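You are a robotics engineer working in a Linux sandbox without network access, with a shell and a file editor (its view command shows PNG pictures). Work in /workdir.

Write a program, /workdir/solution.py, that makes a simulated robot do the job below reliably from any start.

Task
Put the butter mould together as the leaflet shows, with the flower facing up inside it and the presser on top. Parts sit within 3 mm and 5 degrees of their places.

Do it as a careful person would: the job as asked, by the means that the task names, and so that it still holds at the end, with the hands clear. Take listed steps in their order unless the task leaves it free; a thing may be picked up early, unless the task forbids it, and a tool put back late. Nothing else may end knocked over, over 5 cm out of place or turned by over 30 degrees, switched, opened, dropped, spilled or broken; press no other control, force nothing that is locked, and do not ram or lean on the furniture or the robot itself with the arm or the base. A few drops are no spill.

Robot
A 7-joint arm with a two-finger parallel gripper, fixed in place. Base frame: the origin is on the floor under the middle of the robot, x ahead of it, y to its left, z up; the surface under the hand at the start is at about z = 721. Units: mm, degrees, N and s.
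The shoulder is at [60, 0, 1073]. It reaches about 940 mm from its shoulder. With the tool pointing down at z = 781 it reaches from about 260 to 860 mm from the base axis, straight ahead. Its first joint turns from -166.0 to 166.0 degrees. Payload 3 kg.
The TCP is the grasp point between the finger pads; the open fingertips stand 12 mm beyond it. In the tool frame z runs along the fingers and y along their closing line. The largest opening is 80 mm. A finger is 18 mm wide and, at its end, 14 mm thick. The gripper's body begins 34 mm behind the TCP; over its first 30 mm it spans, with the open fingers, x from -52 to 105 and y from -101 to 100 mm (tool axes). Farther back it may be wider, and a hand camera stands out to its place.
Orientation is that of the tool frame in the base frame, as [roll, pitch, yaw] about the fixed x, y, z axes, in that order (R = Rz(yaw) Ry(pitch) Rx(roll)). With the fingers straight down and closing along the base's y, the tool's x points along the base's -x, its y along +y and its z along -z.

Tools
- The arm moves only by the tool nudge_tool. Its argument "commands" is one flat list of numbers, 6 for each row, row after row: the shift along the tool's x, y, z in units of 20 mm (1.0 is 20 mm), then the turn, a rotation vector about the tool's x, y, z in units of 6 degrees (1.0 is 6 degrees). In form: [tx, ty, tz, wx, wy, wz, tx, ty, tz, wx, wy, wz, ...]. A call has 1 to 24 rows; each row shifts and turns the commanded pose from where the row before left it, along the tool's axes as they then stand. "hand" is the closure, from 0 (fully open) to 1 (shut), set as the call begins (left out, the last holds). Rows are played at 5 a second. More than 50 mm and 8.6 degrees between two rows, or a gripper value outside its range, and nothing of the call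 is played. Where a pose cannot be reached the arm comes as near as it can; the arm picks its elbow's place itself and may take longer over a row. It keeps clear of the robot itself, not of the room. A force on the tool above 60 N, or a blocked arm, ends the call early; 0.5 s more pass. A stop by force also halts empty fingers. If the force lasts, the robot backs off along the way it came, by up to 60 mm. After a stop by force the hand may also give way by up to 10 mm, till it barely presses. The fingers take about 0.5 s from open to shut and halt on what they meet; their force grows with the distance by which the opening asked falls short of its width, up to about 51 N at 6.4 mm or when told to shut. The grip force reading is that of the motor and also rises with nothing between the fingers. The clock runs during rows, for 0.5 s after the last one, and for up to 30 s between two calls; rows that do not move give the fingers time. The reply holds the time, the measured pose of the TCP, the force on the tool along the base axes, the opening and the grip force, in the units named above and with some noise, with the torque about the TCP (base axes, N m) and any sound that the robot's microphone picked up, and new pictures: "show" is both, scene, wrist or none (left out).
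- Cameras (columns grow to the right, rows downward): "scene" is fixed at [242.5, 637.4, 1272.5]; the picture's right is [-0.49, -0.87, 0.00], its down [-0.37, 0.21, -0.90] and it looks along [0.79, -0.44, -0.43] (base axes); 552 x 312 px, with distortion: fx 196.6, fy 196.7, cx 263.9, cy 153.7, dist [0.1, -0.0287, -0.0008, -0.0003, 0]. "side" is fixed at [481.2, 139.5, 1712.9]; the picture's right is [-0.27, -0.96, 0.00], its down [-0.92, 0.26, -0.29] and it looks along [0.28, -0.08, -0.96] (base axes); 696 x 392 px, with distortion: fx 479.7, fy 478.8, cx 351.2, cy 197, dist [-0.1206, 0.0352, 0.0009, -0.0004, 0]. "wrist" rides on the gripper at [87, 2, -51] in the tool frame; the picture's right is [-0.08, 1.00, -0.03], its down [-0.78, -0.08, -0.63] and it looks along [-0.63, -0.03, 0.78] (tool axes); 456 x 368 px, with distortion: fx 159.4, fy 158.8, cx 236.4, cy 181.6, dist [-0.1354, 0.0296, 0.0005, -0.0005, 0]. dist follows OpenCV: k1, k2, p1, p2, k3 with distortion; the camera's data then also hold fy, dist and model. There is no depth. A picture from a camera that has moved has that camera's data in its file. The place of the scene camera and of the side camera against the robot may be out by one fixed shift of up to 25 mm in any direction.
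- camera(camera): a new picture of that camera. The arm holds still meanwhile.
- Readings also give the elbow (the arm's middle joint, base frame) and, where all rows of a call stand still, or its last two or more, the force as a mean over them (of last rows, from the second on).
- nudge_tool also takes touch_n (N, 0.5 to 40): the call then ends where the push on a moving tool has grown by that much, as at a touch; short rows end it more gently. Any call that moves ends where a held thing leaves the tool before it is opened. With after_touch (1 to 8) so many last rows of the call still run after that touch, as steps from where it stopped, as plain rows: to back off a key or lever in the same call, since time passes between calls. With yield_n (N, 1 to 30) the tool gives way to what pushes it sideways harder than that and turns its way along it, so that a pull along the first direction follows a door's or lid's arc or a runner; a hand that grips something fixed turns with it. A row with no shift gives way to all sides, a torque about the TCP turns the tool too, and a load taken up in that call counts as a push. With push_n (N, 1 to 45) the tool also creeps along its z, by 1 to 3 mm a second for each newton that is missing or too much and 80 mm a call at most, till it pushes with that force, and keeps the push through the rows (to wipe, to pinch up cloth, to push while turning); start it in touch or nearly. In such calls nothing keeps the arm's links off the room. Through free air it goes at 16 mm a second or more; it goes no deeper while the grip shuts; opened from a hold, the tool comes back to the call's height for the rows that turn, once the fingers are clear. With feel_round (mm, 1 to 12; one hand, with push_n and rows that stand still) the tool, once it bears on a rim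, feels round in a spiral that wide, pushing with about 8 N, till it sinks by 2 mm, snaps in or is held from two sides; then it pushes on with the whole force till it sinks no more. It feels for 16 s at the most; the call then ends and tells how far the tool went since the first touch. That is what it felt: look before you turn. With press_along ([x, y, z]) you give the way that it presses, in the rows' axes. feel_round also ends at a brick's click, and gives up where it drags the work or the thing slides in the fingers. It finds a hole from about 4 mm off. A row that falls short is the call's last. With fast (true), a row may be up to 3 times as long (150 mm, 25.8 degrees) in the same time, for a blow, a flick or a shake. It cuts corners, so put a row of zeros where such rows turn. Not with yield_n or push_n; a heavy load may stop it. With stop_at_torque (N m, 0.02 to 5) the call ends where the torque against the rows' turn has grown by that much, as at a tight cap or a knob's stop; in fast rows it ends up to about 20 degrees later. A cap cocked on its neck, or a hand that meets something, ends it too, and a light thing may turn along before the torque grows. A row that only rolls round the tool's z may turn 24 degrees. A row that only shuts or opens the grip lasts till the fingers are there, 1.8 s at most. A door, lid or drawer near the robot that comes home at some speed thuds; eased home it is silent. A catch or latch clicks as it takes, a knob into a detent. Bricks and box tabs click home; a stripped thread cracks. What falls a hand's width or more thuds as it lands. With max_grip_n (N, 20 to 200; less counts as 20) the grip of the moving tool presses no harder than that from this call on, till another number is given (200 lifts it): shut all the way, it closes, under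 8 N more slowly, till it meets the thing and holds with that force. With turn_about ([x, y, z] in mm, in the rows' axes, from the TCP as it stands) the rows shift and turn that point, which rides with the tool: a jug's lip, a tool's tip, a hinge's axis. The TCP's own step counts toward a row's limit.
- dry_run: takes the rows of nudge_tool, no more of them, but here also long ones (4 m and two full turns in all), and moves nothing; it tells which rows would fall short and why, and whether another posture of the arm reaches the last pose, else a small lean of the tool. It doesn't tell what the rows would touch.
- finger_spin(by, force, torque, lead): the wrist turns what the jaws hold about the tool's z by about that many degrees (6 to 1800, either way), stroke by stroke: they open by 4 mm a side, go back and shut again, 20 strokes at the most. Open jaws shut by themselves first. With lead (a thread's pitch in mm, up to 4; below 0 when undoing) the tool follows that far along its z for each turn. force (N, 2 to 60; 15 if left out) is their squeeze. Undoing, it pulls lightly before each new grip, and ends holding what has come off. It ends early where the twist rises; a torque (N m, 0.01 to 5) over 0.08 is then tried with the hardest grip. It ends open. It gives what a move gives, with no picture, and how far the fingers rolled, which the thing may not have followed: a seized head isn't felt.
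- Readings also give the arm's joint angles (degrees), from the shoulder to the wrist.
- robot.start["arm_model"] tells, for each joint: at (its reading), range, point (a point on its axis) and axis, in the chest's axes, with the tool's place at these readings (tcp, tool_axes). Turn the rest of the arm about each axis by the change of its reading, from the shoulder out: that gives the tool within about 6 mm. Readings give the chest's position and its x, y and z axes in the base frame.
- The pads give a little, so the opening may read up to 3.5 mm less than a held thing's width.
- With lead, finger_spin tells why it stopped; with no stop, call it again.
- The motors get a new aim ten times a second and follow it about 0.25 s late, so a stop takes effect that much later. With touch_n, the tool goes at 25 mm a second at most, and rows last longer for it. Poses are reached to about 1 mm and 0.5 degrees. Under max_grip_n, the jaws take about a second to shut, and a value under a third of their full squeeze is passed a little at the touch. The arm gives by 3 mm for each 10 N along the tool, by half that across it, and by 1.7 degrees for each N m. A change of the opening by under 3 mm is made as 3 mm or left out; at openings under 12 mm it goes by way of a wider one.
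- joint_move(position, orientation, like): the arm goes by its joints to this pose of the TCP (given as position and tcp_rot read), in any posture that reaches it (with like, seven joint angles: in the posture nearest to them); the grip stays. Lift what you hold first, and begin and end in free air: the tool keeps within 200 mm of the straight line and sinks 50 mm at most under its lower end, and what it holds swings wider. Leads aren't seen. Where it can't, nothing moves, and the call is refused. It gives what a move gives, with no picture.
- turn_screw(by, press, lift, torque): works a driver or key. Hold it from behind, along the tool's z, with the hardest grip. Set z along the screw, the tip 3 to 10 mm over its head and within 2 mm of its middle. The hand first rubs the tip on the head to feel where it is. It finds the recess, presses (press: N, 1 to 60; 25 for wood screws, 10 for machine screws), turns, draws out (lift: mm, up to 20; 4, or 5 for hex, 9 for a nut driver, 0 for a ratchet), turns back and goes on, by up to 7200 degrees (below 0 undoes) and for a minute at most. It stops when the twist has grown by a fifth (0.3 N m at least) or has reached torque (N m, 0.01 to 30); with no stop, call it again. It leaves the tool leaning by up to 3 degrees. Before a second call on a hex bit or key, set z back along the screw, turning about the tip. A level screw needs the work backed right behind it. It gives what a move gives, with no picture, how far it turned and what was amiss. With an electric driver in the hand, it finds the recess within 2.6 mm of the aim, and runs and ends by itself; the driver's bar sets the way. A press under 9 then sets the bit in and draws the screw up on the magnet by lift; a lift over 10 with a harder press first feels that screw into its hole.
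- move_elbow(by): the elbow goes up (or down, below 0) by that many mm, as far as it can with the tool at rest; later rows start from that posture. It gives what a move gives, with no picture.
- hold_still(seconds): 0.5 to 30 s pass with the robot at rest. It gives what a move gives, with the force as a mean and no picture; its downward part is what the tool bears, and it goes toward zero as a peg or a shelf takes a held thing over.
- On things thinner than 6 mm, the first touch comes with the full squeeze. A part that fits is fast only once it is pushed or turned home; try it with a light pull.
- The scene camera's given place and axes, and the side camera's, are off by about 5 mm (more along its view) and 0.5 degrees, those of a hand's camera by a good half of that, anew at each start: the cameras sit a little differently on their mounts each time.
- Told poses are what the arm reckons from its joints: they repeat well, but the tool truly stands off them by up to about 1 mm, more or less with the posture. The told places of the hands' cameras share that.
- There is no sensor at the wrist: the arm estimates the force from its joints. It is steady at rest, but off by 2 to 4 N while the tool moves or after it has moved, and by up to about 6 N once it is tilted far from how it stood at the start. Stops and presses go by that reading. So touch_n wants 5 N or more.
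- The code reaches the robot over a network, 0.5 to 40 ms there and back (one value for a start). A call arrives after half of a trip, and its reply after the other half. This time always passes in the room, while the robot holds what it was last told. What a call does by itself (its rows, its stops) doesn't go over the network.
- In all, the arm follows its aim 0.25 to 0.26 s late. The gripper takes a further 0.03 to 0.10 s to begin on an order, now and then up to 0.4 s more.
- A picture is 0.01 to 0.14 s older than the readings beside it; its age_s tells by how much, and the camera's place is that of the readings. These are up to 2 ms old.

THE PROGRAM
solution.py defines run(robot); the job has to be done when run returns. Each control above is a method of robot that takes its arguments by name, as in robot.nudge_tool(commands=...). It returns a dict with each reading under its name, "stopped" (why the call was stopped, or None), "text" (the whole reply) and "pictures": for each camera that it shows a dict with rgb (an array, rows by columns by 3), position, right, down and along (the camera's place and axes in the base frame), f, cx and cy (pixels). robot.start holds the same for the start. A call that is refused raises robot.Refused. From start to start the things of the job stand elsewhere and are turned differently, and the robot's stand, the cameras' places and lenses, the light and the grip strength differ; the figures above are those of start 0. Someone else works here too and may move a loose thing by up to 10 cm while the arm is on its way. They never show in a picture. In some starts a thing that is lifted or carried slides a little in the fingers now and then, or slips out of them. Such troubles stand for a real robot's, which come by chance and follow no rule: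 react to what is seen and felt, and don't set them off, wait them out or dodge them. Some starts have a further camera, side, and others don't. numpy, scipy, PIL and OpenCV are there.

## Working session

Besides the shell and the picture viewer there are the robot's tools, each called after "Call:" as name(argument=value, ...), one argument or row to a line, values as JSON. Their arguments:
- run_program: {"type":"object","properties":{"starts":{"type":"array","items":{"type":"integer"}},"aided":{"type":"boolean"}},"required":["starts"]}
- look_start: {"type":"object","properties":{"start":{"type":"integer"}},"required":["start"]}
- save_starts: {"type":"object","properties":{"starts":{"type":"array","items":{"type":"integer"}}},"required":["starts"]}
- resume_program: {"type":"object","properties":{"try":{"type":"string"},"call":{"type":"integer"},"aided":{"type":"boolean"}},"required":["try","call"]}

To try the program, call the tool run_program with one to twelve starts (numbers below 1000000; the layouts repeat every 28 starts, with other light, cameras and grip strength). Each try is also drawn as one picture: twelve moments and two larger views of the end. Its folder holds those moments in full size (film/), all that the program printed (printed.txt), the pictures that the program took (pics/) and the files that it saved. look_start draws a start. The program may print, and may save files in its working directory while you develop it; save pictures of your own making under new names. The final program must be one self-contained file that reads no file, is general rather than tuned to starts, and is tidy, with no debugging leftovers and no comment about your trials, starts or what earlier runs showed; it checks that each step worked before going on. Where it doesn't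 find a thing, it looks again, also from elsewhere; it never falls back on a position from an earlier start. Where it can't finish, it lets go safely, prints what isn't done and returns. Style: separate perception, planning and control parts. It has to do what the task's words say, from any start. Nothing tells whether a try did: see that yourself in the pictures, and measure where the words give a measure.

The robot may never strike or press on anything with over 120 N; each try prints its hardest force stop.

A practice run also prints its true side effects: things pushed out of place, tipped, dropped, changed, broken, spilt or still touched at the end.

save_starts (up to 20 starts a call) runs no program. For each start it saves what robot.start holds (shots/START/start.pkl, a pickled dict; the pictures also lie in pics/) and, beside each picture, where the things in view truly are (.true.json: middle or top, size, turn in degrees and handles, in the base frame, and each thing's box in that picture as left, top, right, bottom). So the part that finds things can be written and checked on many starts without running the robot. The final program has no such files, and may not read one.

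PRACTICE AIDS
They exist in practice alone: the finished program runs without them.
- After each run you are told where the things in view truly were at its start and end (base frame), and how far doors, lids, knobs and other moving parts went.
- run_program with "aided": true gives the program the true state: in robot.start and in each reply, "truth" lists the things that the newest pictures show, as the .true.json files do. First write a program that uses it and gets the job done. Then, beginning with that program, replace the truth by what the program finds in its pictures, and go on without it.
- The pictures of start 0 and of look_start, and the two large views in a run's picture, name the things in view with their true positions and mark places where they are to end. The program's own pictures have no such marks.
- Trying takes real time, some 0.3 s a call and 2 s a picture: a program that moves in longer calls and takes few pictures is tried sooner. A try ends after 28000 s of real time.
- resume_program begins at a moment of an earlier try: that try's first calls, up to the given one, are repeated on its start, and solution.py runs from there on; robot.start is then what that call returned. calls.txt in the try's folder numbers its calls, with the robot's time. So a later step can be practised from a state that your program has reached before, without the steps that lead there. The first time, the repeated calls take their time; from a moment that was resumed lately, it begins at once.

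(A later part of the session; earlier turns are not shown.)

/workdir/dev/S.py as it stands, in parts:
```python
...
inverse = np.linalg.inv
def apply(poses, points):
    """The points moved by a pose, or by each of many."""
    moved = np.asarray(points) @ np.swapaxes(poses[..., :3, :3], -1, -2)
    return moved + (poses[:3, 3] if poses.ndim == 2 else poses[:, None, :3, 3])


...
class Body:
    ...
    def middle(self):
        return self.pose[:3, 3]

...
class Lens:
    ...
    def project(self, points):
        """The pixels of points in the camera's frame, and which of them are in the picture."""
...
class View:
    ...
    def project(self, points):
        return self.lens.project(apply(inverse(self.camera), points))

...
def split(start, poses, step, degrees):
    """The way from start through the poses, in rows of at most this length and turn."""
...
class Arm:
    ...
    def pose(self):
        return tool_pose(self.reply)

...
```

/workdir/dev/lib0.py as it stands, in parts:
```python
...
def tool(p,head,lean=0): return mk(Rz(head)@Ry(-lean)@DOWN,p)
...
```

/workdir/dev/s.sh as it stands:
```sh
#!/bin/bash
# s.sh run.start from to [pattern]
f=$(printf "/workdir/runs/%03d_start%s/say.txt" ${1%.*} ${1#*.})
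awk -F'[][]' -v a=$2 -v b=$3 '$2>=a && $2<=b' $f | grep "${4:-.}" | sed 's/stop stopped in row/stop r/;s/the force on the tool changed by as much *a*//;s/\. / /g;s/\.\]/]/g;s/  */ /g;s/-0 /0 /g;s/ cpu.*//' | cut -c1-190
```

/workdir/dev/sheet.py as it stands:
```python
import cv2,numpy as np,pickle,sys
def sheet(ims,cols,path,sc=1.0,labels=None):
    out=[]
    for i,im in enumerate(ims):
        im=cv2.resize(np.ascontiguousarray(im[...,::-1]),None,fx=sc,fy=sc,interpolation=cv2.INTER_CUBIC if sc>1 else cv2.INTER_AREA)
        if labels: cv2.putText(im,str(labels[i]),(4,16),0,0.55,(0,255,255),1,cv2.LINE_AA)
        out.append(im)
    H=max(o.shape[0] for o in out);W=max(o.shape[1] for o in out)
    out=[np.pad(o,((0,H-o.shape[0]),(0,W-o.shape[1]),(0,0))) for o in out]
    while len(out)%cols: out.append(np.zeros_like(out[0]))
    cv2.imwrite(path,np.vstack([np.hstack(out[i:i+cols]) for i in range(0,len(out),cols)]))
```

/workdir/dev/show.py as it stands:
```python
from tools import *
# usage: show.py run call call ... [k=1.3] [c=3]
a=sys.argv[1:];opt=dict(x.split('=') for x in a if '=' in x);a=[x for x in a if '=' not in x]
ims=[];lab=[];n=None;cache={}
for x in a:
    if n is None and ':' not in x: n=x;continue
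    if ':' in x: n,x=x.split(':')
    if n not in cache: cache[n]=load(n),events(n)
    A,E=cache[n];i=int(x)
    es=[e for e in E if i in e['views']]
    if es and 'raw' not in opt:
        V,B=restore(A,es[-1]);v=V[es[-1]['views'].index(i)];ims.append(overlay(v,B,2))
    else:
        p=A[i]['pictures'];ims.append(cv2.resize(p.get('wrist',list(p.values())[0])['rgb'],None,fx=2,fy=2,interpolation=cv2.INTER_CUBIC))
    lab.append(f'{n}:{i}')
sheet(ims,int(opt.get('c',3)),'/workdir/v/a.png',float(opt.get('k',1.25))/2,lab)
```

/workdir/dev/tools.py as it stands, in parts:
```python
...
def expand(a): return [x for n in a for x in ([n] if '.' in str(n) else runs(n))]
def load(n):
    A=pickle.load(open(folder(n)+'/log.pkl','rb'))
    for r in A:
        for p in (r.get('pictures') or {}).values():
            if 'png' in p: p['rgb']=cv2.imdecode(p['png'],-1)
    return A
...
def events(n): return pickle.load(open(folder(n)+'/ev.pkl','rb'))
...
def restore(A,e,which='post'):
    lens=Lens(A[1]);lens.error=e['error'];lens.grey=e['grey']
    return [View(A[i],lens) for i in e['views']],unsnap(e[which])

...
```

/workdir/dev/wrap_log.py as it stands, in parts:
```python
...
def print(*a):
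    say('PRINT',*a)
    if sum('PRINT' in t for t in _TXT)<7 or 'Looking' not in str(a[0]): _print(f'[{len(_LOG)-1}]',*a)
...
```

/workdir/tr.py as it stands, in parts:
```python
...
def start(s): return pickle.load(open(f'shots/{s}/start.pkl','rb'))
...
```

View /workdir/v/a.png

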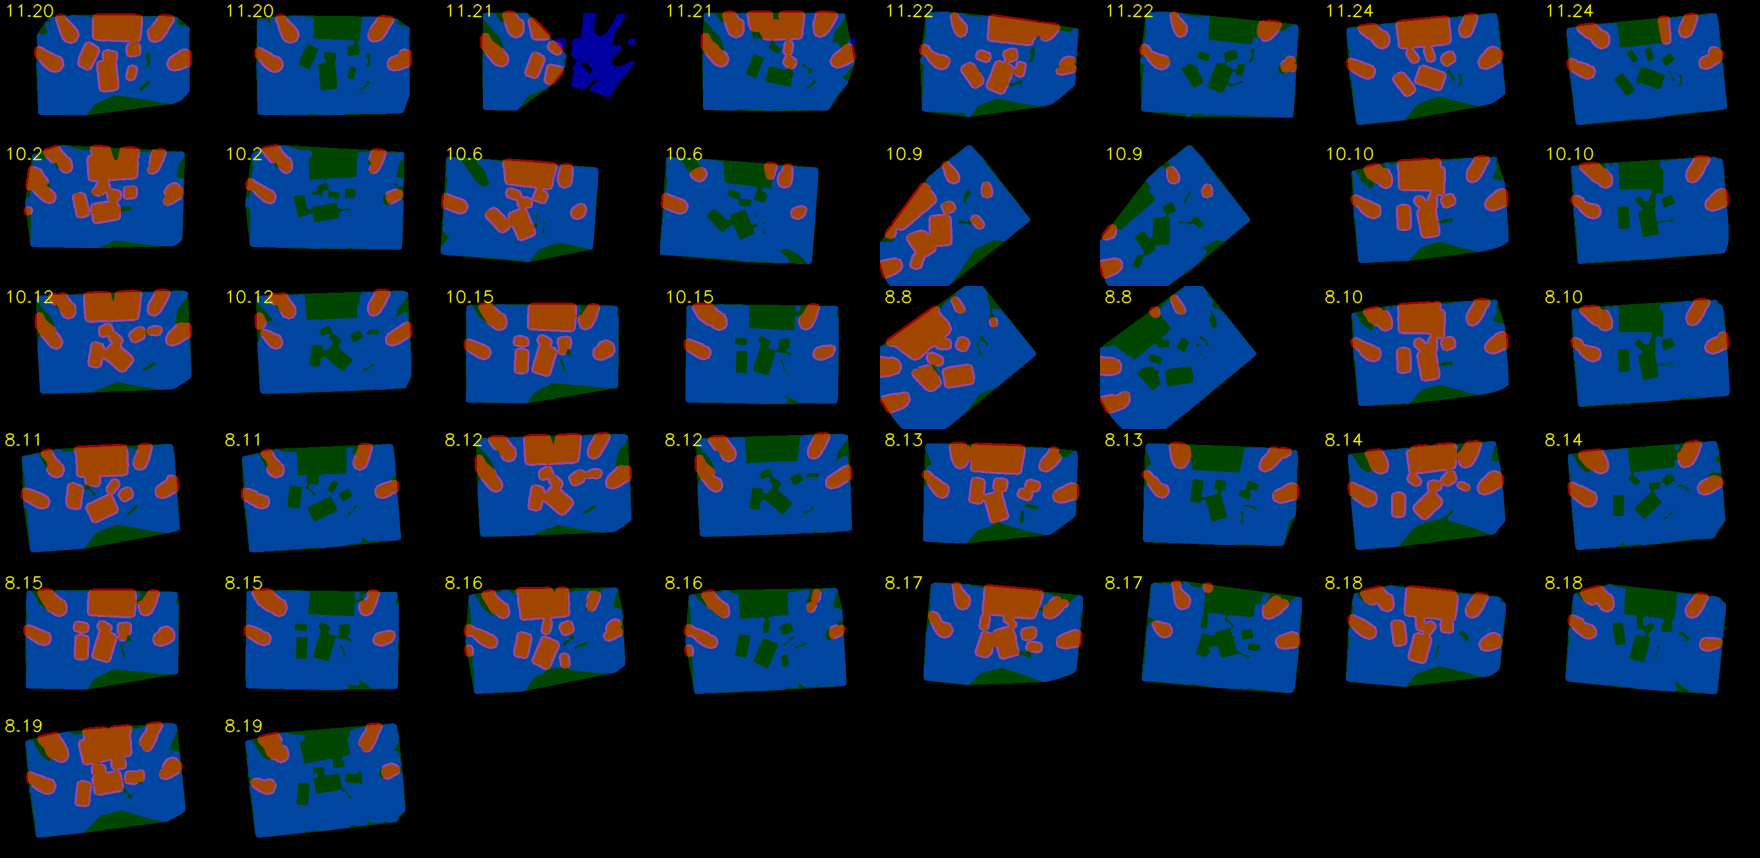

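```bash
cd /workdir; dev/s.sh 11.24 45 135 "CAL\|MOVE\|PRINT\|search\| 1 0\.[0-6]" | cut -c1-150; cd dev; python3 show.py 11.24 103 104 105 106 k=1 c=4
```

```text
[50] MOVE side [545 306 751] up [0 0 1] grip [ 0 0 18] [0 1 0] lean 0 0 open 31 [ 494 1 25 -186] [481 0 25 -62] to board [ 0 0 1]
[51] track side 1 0.17 [-0.1 0.5 0 -0.6 0 -0.1]
[51] PRINT Looking again, as the side is not where it was.
[56] search side [510 352 751] [0 0 1] [0.88 0.11]
[57] MOVE side [510 352 751] up [0 0 1] grip [ 0 0 18] [0 1 0] lean 5 5 open 31 [509 0 33 0] [490 9 29 -54] to board [ 0 0 1]
[63] PRINT Looking again, as the side has slipped out of the fingers.
[68] search side [509 351 751] [0 0 1] [0.92 0.08]
[69] MOVE side [509 351 751] up [0 0 1] grip [ 0 0 18] [0 1 0] lean 5 5 open 31 [509 0 33 1] [490 9 29 -54] to board [ 0 0 1]
[76] PRINT Looking again, as the side has slipped out of the fingers.
[81] search side [509 351 751] [ 0 0 1] [0.89 0.13]
[82] MOVE side [509 351 751] up [ 0 0 1] grip [ 0 0 18] [0 1 0] lean 5 5 open 31 [508 0 33 1] [490 9 29 -54] to board [ 0 0 1]
[95] MOVE end [738 -39 746] up [0 0 1] grip [ 0 0 14] [0 1 0] lean 5 5 open 29 [589 6 32 -43] [ 497 5 31 -151] to board [0 0 1]
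[101] PRINT Looking again, as the end has slipped out of the fingers.
[106] search end [768 -48 748] [ 0.52 0.82 -0.25] [0.86 0.82 0.78 0.78]
[106] search end [773 -89 746] [-0.02 -0.16 -0.99] [0.85 0.85 0.81 0.71]
[106] search presser [797 104 753] [0 0 1] [0.84 0.83 0.83 0.79]
[107] MOVE end [768 -48 748] up [ 0.5 0.8 -0.2] grip [20 4 0] [0 0 1] lean 19 45 open 73 [ 605 32 30 -132] [594 14 81 12] to None [ 1 0 0]
[111] track end 1 0.41 [ 9.5 3.9 0.9 1.6 -6.8 0.1]
[111] PRINT Looking again, as the end is not where it was.
[117] MOVE end [768 -49 749] up [ 0.4 0.9 -0.3] grip [20 5 0] [0 0 1] lean 22 50 open 73 [ 603 39 29 -139] [613 15 87 12] to None [ 1 0 0]
[121] track end 1 0.33 [17.6 -4 -2.1 0.2 7.2 1.6]
[121] PRINT Looking again, as the end is not where it was.
[127] MOVE end [768 -49 748] up [ 0.4 0.9 -0.3] grip [20 5 0] [0 0 1] lean 22 50 open 73 [ 603 39 29 -139] [613 15 87 12] to None [ 1 0 0]
[131] track end 1 0.53 [-4.6 2.3 6 -6.1 -1.2 12.6]
[131] PRINT Looking again, as the end is not where it was.
```

View /workdir/v/a.png

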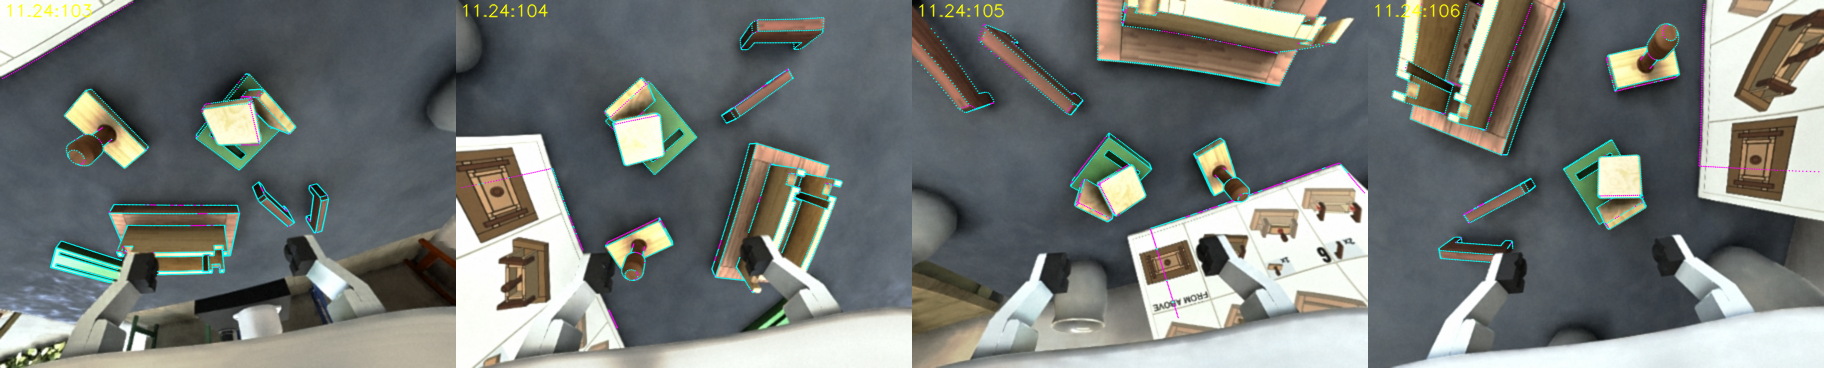

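```bash
cd /workdir; dev/s.sh 11.24 33 66 | cut -c1-130; dev/s.sh 11.24 107 112; cd dev; python3 show.py 11.24 51 108 111 131 k=1 c=4
```

```text
[33] track board 1 0.83 [-0.1 0.1 0 0 0 0 ]
[35] stop r 3: [581.5, 82.4, 750.2] [-1.7, -0.4, 3.0] 44.90
[35] let go plate [ 0 -0.4 -0.4 -0.2 0 -0.3] [ 6 32 2 130 6 16 -68]
[37] track board 1 0.89 [ 0 -0.2 0 0 0 -0.1]
[37] track plate 1 0.87 [-0.7 0.2 0 0 0 -0.3]
[38] MOVE side [545 306 751] up [0 0 1] grip [ 0 0 18] [ 0 -1 0] lean 5 5 open 31 [512 2 33 -3] [440 11 24 -49] to board [0 0 1]
[39] track side 1 0.93 [-0.1 -0.7 0 -0.3 0 -0.3]
[41] track side 1 0.86 [ 0 -0.1 0.3 -0.2 0 0 ]
[44] track board 1 0.89 [ 0.2 0 0 0 0 0 ]
[45] track board 1 0.88 [ 0.2 0.2 0 0 0 0 ]
[47] stop r 7: [558.2, 104.8, 775.7] [1.4, -1.3, 0.8] 11.40
[47] let go side [-0.7 0.4 -0.3 0.2 -0.1 0 ] [ 18 27 -5 132 -4 23 -54]
[49] track board 1 0.92 [0 -0.3 0 0 0 0 ]
[49] track side 1 0.87 [-0.6 -0.2 0.1 0.1 -0.1 0.2]
[50] MOVE side [545 306 751] up [0 0 1] grip [ 0 0 18] [0 1 0] lean 0 0 open 31 [ 494 1 25 -186] [481 0 25 -62] to board [ 0 0 1]
[51] track side 1 0.17 [-0.1 0.5 0 -0.6 0 -0.1]
[51] PRINT Looking again, as the side is not where it was.
[56] track board 4 0.87 [ 0.3 -0.5 0 0 0 0.2]
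[56] track long stand 4 0.73 [0 0.3 0 0 0 -0.2]
[56] track side 4 0.73 [-0.3 -0.1 0.3 0.1 -0.2 0.1]
[56] track side 4 0.12 [ 0.3 -0.1 0 0 0 0.2]
[56] track plate 4 0.84 [-2.1 -0.2 0 0 0 -0.3]
[56] search side [510 352 751] [0 0 1] [0.88 0.11]
[56] UPDATE todo 6 missing []
[57] MOVE side [510 352 751] up [0 0 1] grip [ 0 0 18] [0 1 0] lean 5 5 open 31 [509 0 33 0] [490 9 29 -54] to board [ 0 0 1]
[58] track side 1 0.89 [0.1 0.2 0.1 0 0 0 ]
[60] track side 1 0.75 [0 0 0.2 -0.2 0 0 ]
[63] stop r 3: the held thing left the tool; the commande [520.0, 324.5, 855.3] [0.0, -0.1, 1.7] 0.00
[63] let go side [195.9 167.2 81.4 0.5 -0.2 -29.9] [ 32 23 3 121 -2 41 -5]
[63] PRINT Looking again, as the side has slipped out of the fingers.
[107] MOVE end [768 -48 748] up [ 0.5 0.8 -0.2] grip [20 4 0] [0 0 1] lean 19 45 open 73 [ 605 32 30 -132] [594 14 81 12] to None [ 1 0 0]
[109] track end 1 0.91 [ 1.5 -0.3 -0.3 2 -2.8 -5.9]
[111] track end 1 0.41 [ 9.5 3.9 0.9 1.6 -6.8 0.1]
[111] PRINT Looking again, as the end is not where it was.Traceback (most recent call last):
  File "/workdir/dev/show.py", line 14, in <module>
    p=A[i]['pictures'];ims.append(cv2.resize(p.get('wrist',list(p.values())[0])['rgb'],None,fx=2,fy=2,interpolation=cv2.INTER_CUBIC))
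                                                           ~~~~~~~~~~~~~~~~^^^
IndexError: list index out of range
```

View /workdir/v/a.png

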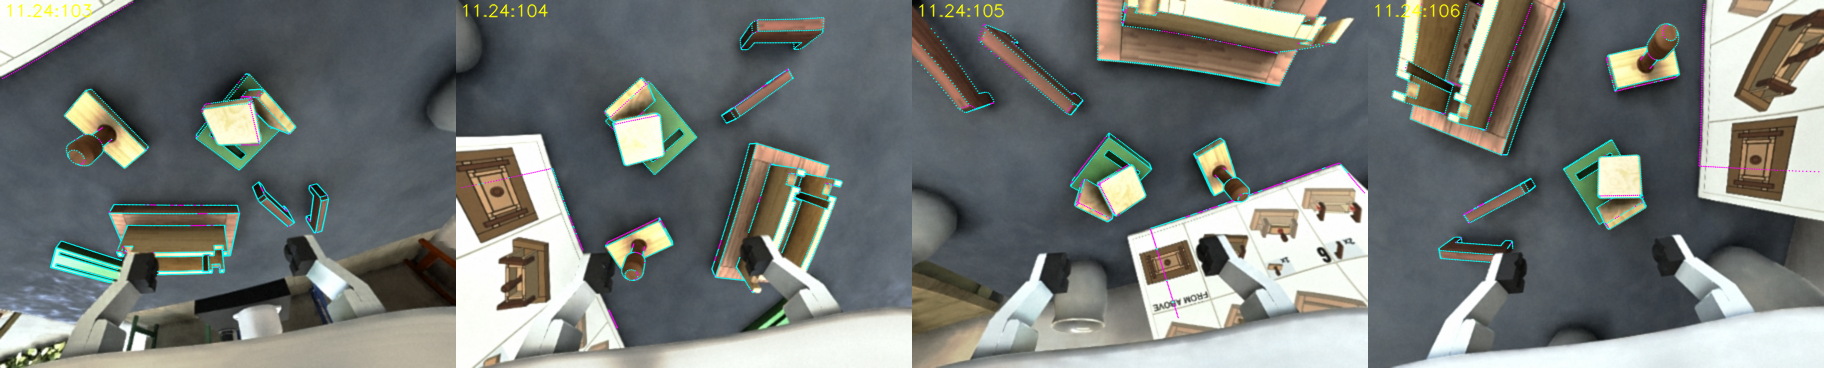

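```bash
cd /workdir; dev/s.sh 11.24 20 26 | cut -c1-130; cd dev; python3 show.py 11.24 22 23 24 25 109 111 121 131 k=1 c=4
```

```text
[20] let go plate [162.5 -66.5 26.9 0 0 -22.6] [ 22 45 -4 97 5 38 -32]
[20] PRINT Looking again, as the plate has slipped out of the fingers.
[25] track board 4 0.91 [ 0.4 0 0 0 0 0 ]
[25] track long stand 4 0.90 [ 0 0 0 0 0 0.1]
[25] track short stand 4 0.92 [ 0.3 -0.3 0 0 0 -0.2]
[25] track side 4 0.93 [ 0 0.2 0 0 0 0.1]
[25] track side 4 0.85 [ 0 0.3 0.1 0.1 0 -0.1]
[25] track end 4 0.91 [ 0 0 0 0.2 0 -0.1]
[25] track presser 4 0.87 [ 0.7 0.4 0 0 0 -0.4]
[25] track yoke 4 0.92 [-0.4 0.1 0 0 0 -0.2]
[25] track yoke 4 0.92 [-0.1 0.3 0 0 0 0.1]
[25] search side [545 306 751] [0 -0.01 1 ] [0.88 0.85 0.8 0.46]
[25] search plate [781 254 722] [ 0 0 1] [0.93 0.69 0.66 0.51]
[25] UPDATE todo 8 missing []
[26] MOVE plate [781 254 722] up [ 0 0 1] grip [-12 0 8] [0 1 0] lean 0 0 open 66 [679 0 49 -18] [456 0 19 -62] to board [0 0 1]
```

View /workdir/v/a.png

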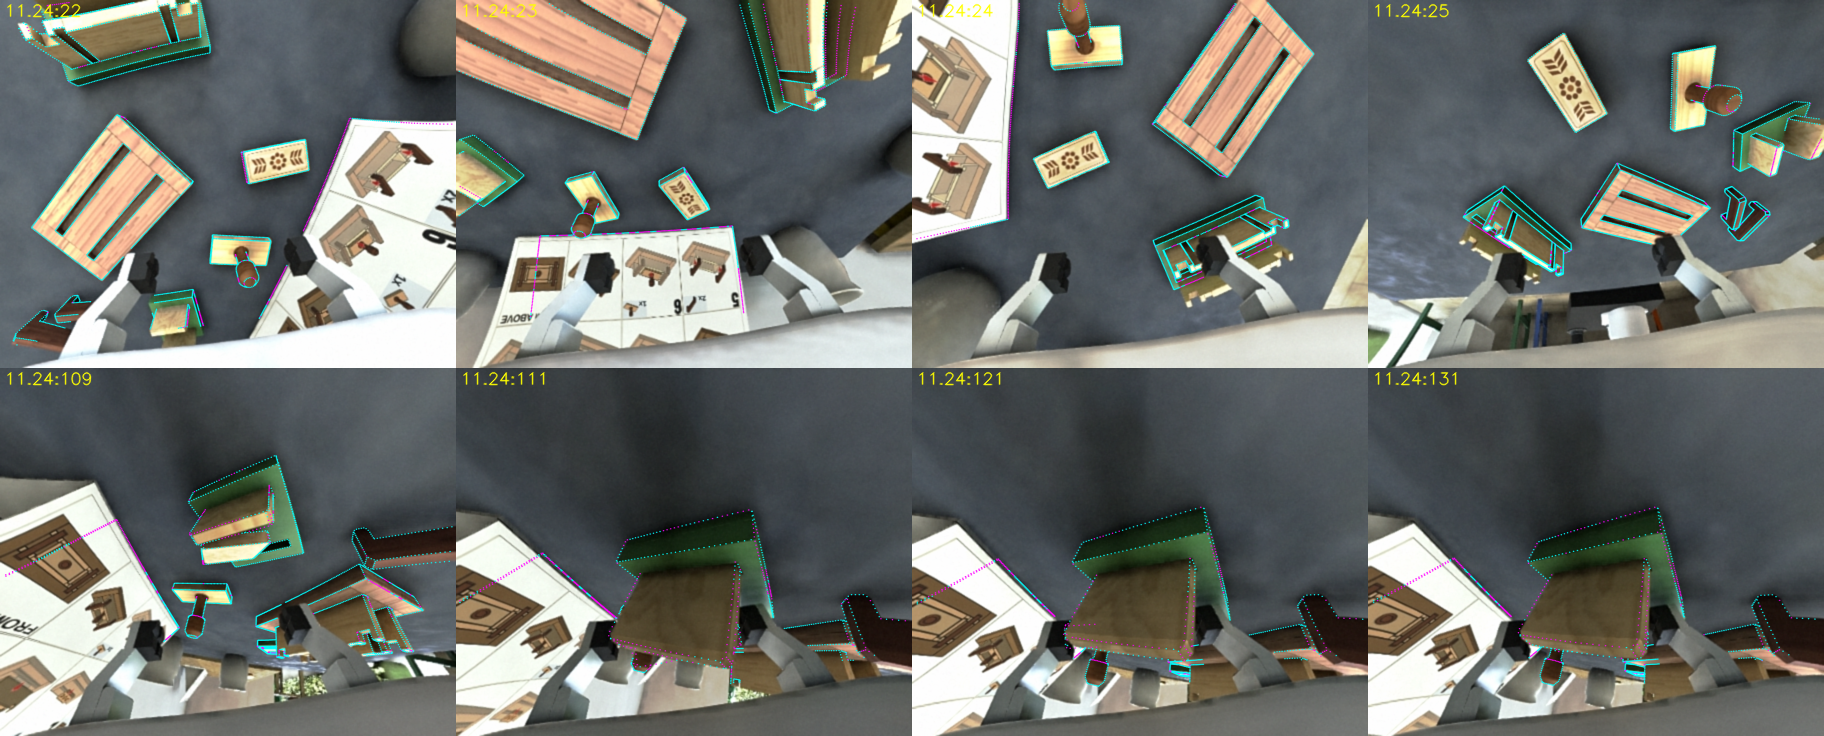

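```bash
cd /workdir/dev; cat > zoom.py <<'E'
from tools import *
# zoom.py kind run:call ... : rectified faces of the non-seated part of this kind that is least upright
kind=sys.argv[1];ims=[];lab=[];n=None;C={}
for x in sys.argv[2:]:
    if ':' in x: n,x=x.split(':')
    if n not in C: C[n]=load(n),events(n)
    A,E=C[n];i=int(x);e=[e for e in E if i in e['views']][-1];V,B=restore(A,e);v=V[e['views'].index(i)]
    b=min([b for b in B if b.kind==kind],key=lambda b:abs(b.pose[2,2])+np.linalg.norm(b.middle-v.tool[:3,3])/1e4)
    c=v.project(b.middle[None])[0][0];r=np.linalg.norm(b.half)*v.lens.focal[0]/np.linalg.norm(b.middle-v.eye)*1.25
    g=np.stack(np.meshgrid(np.linspace(-r,r,420),np.linspace(-r,r,420)),-1)+c
    ims.append(cv2.remap(A[i]['pictures']['wrist']['rgb'],g.astype(np.float32),None,cv2.INTER_CUBIC));lab.append(f'{n}:{i}')
sheet(ims,4,'/workdir/v/a.png',1,lab)
E
python3 zoom.py end 11.24:103 104 105 106 109; python3 - <<'E'
from tools import *
A=load('11.24');print([t for t in A[106]['truth'] if t['name']=='mould end'])
E
```

```text
[{'name': 'mould end', 'centre': [768.0, -49.0, 748.0], 'size': [9.0, 55.0, 53.0], 'yaw': 126.0, 'tilt': 74, 'foot_top_z': [725.0, 771.0]}, {'name': 'mould end', 'centre': [772.0, -89.0, 746.0], 'size': [9.0, 55.0, 53.0], 'yaw': 125.0, 'tilt': 11, 'foot_top_z': [719.0, 773.0]}]
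```

View /workdir/v/a.png

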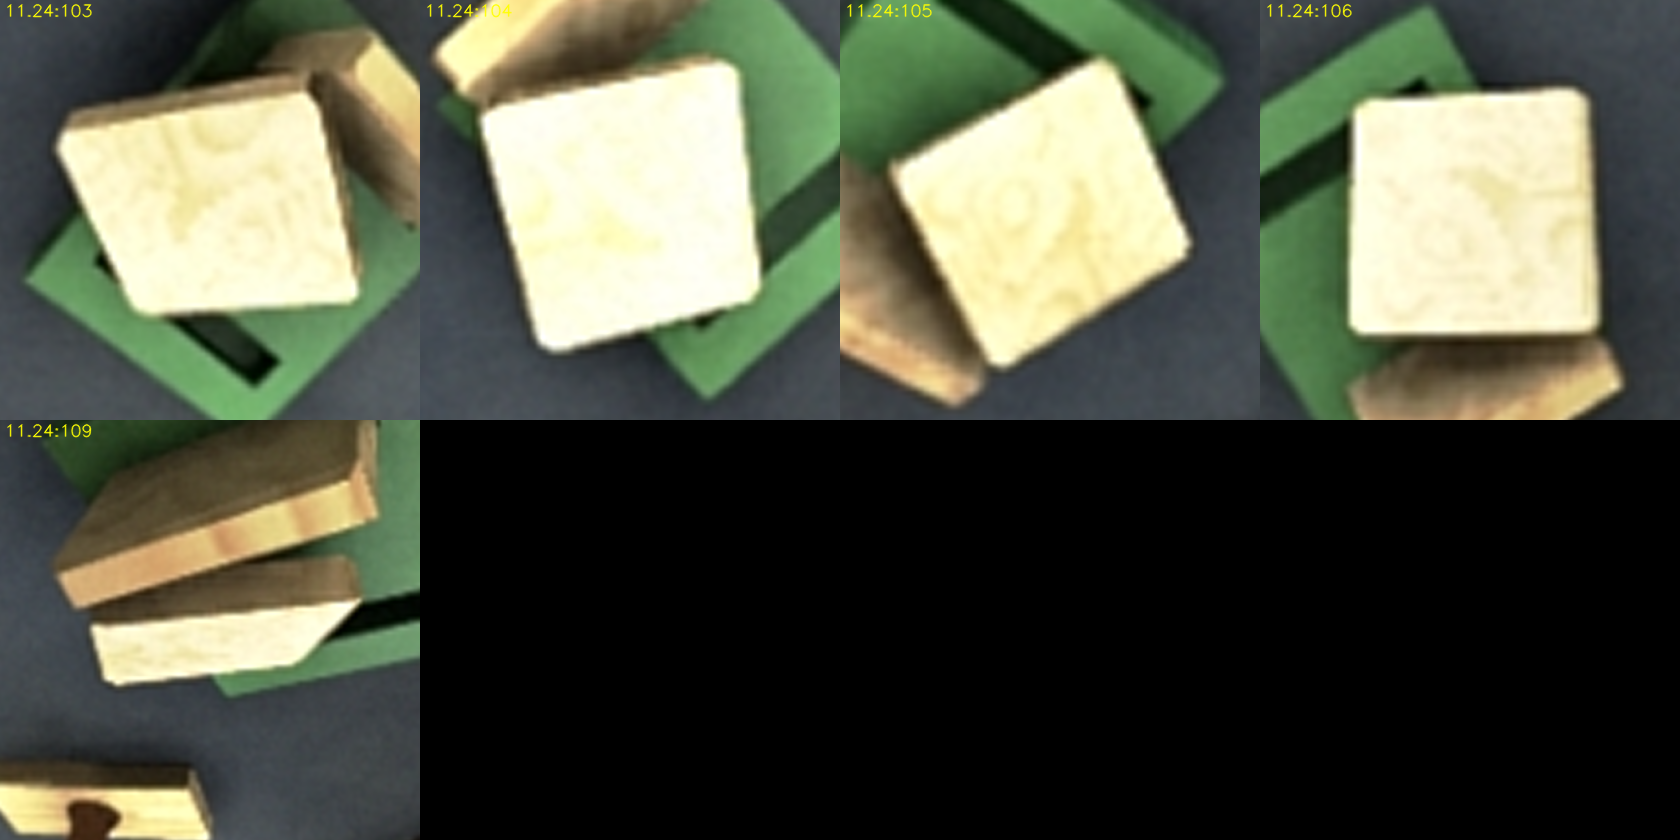

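```bash
cd /workdir/dev; python3 - <<'E'
from tools import *
out=[]
for i in range(40):
    p=pickle.load(open(f'/workdir/shots/{i}/start.pkl','rb'))['pictures']['wrist'];out.append((round(p['f']),i,p['rgb'].shape[1]))
print(sorted(out))
ims=[];lab=[]
for n in expand([7,8,10,11]):
    A,E=load(n),events(n)
    if len(A)<30 or A[1]['pictures']['wrist']['f']<195: continue
    for j,e in enumerate(E[:-2]):
        if e['what']=='grip' and e['post'][e['group'][0]][0]=='end' and E[j+1]['what']=='track':
            e1=dict(E[j+1]);e1['grey']=None;V,B=restore(A,e1);b=[b for b in B if b.held]
            if not b: continue
            b=b[0];v=V[0];T=v.tool@b.pose;s=np.sign(apply(inverse(T),v.eye)[0])
            g=np.stack(np.meshgrid(np.linspace(-14,14,168),np.linspace(34,-36,420)),-1)
            P=np.dstack([np.full(g.shape[:2],s*29),g])*b.size
            ims.append(cv2.remap(A[e1['views'][0]]['pictures']['wrist']['rgb'],v.project(apply(T,P))[0].astype(np.float32),None,cv2.INTER_CUBIC));lab.append(n)
sheet([(255*(i/255)**.7).astype(np.uint8) for i in ims[:20]],10,'/workdir/v/a.png',1,lab)
E
```

```text
[(140, 5, 456), (146, 32, 456), (150, 7, 456), (155, 39, 456), (157, 9, 456), (157, 10, 456), (158, 2, 456), (158, 29, 456), (159, 0, 456), (159, 8, 456), (159, 38, 456), (160, 22, 456), (163, 36, 456), (166, 25, 456), (167, 1, 456), (167, 11, 456), (167, 12, 456), (168, 15, 456), (169, 27, 456), (170, 17, 456), (171, 6, 456), (171, 24, 456), (172, 26, 456), (174, 4, 456), (175, 13, 456), (176, 30, 456), (177, 19, 456), (177, 20, 456), (177, 34, 456), (179, 18, 456), (180, 16, 456), (180, 37, 456), (185, 3, 456), (185, 35, 456), (186, 31, 456), (188, 28, 456), (193, 33, 456), (215, 14, 456), (257, 21, 456), (282, 23, 456)]
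```

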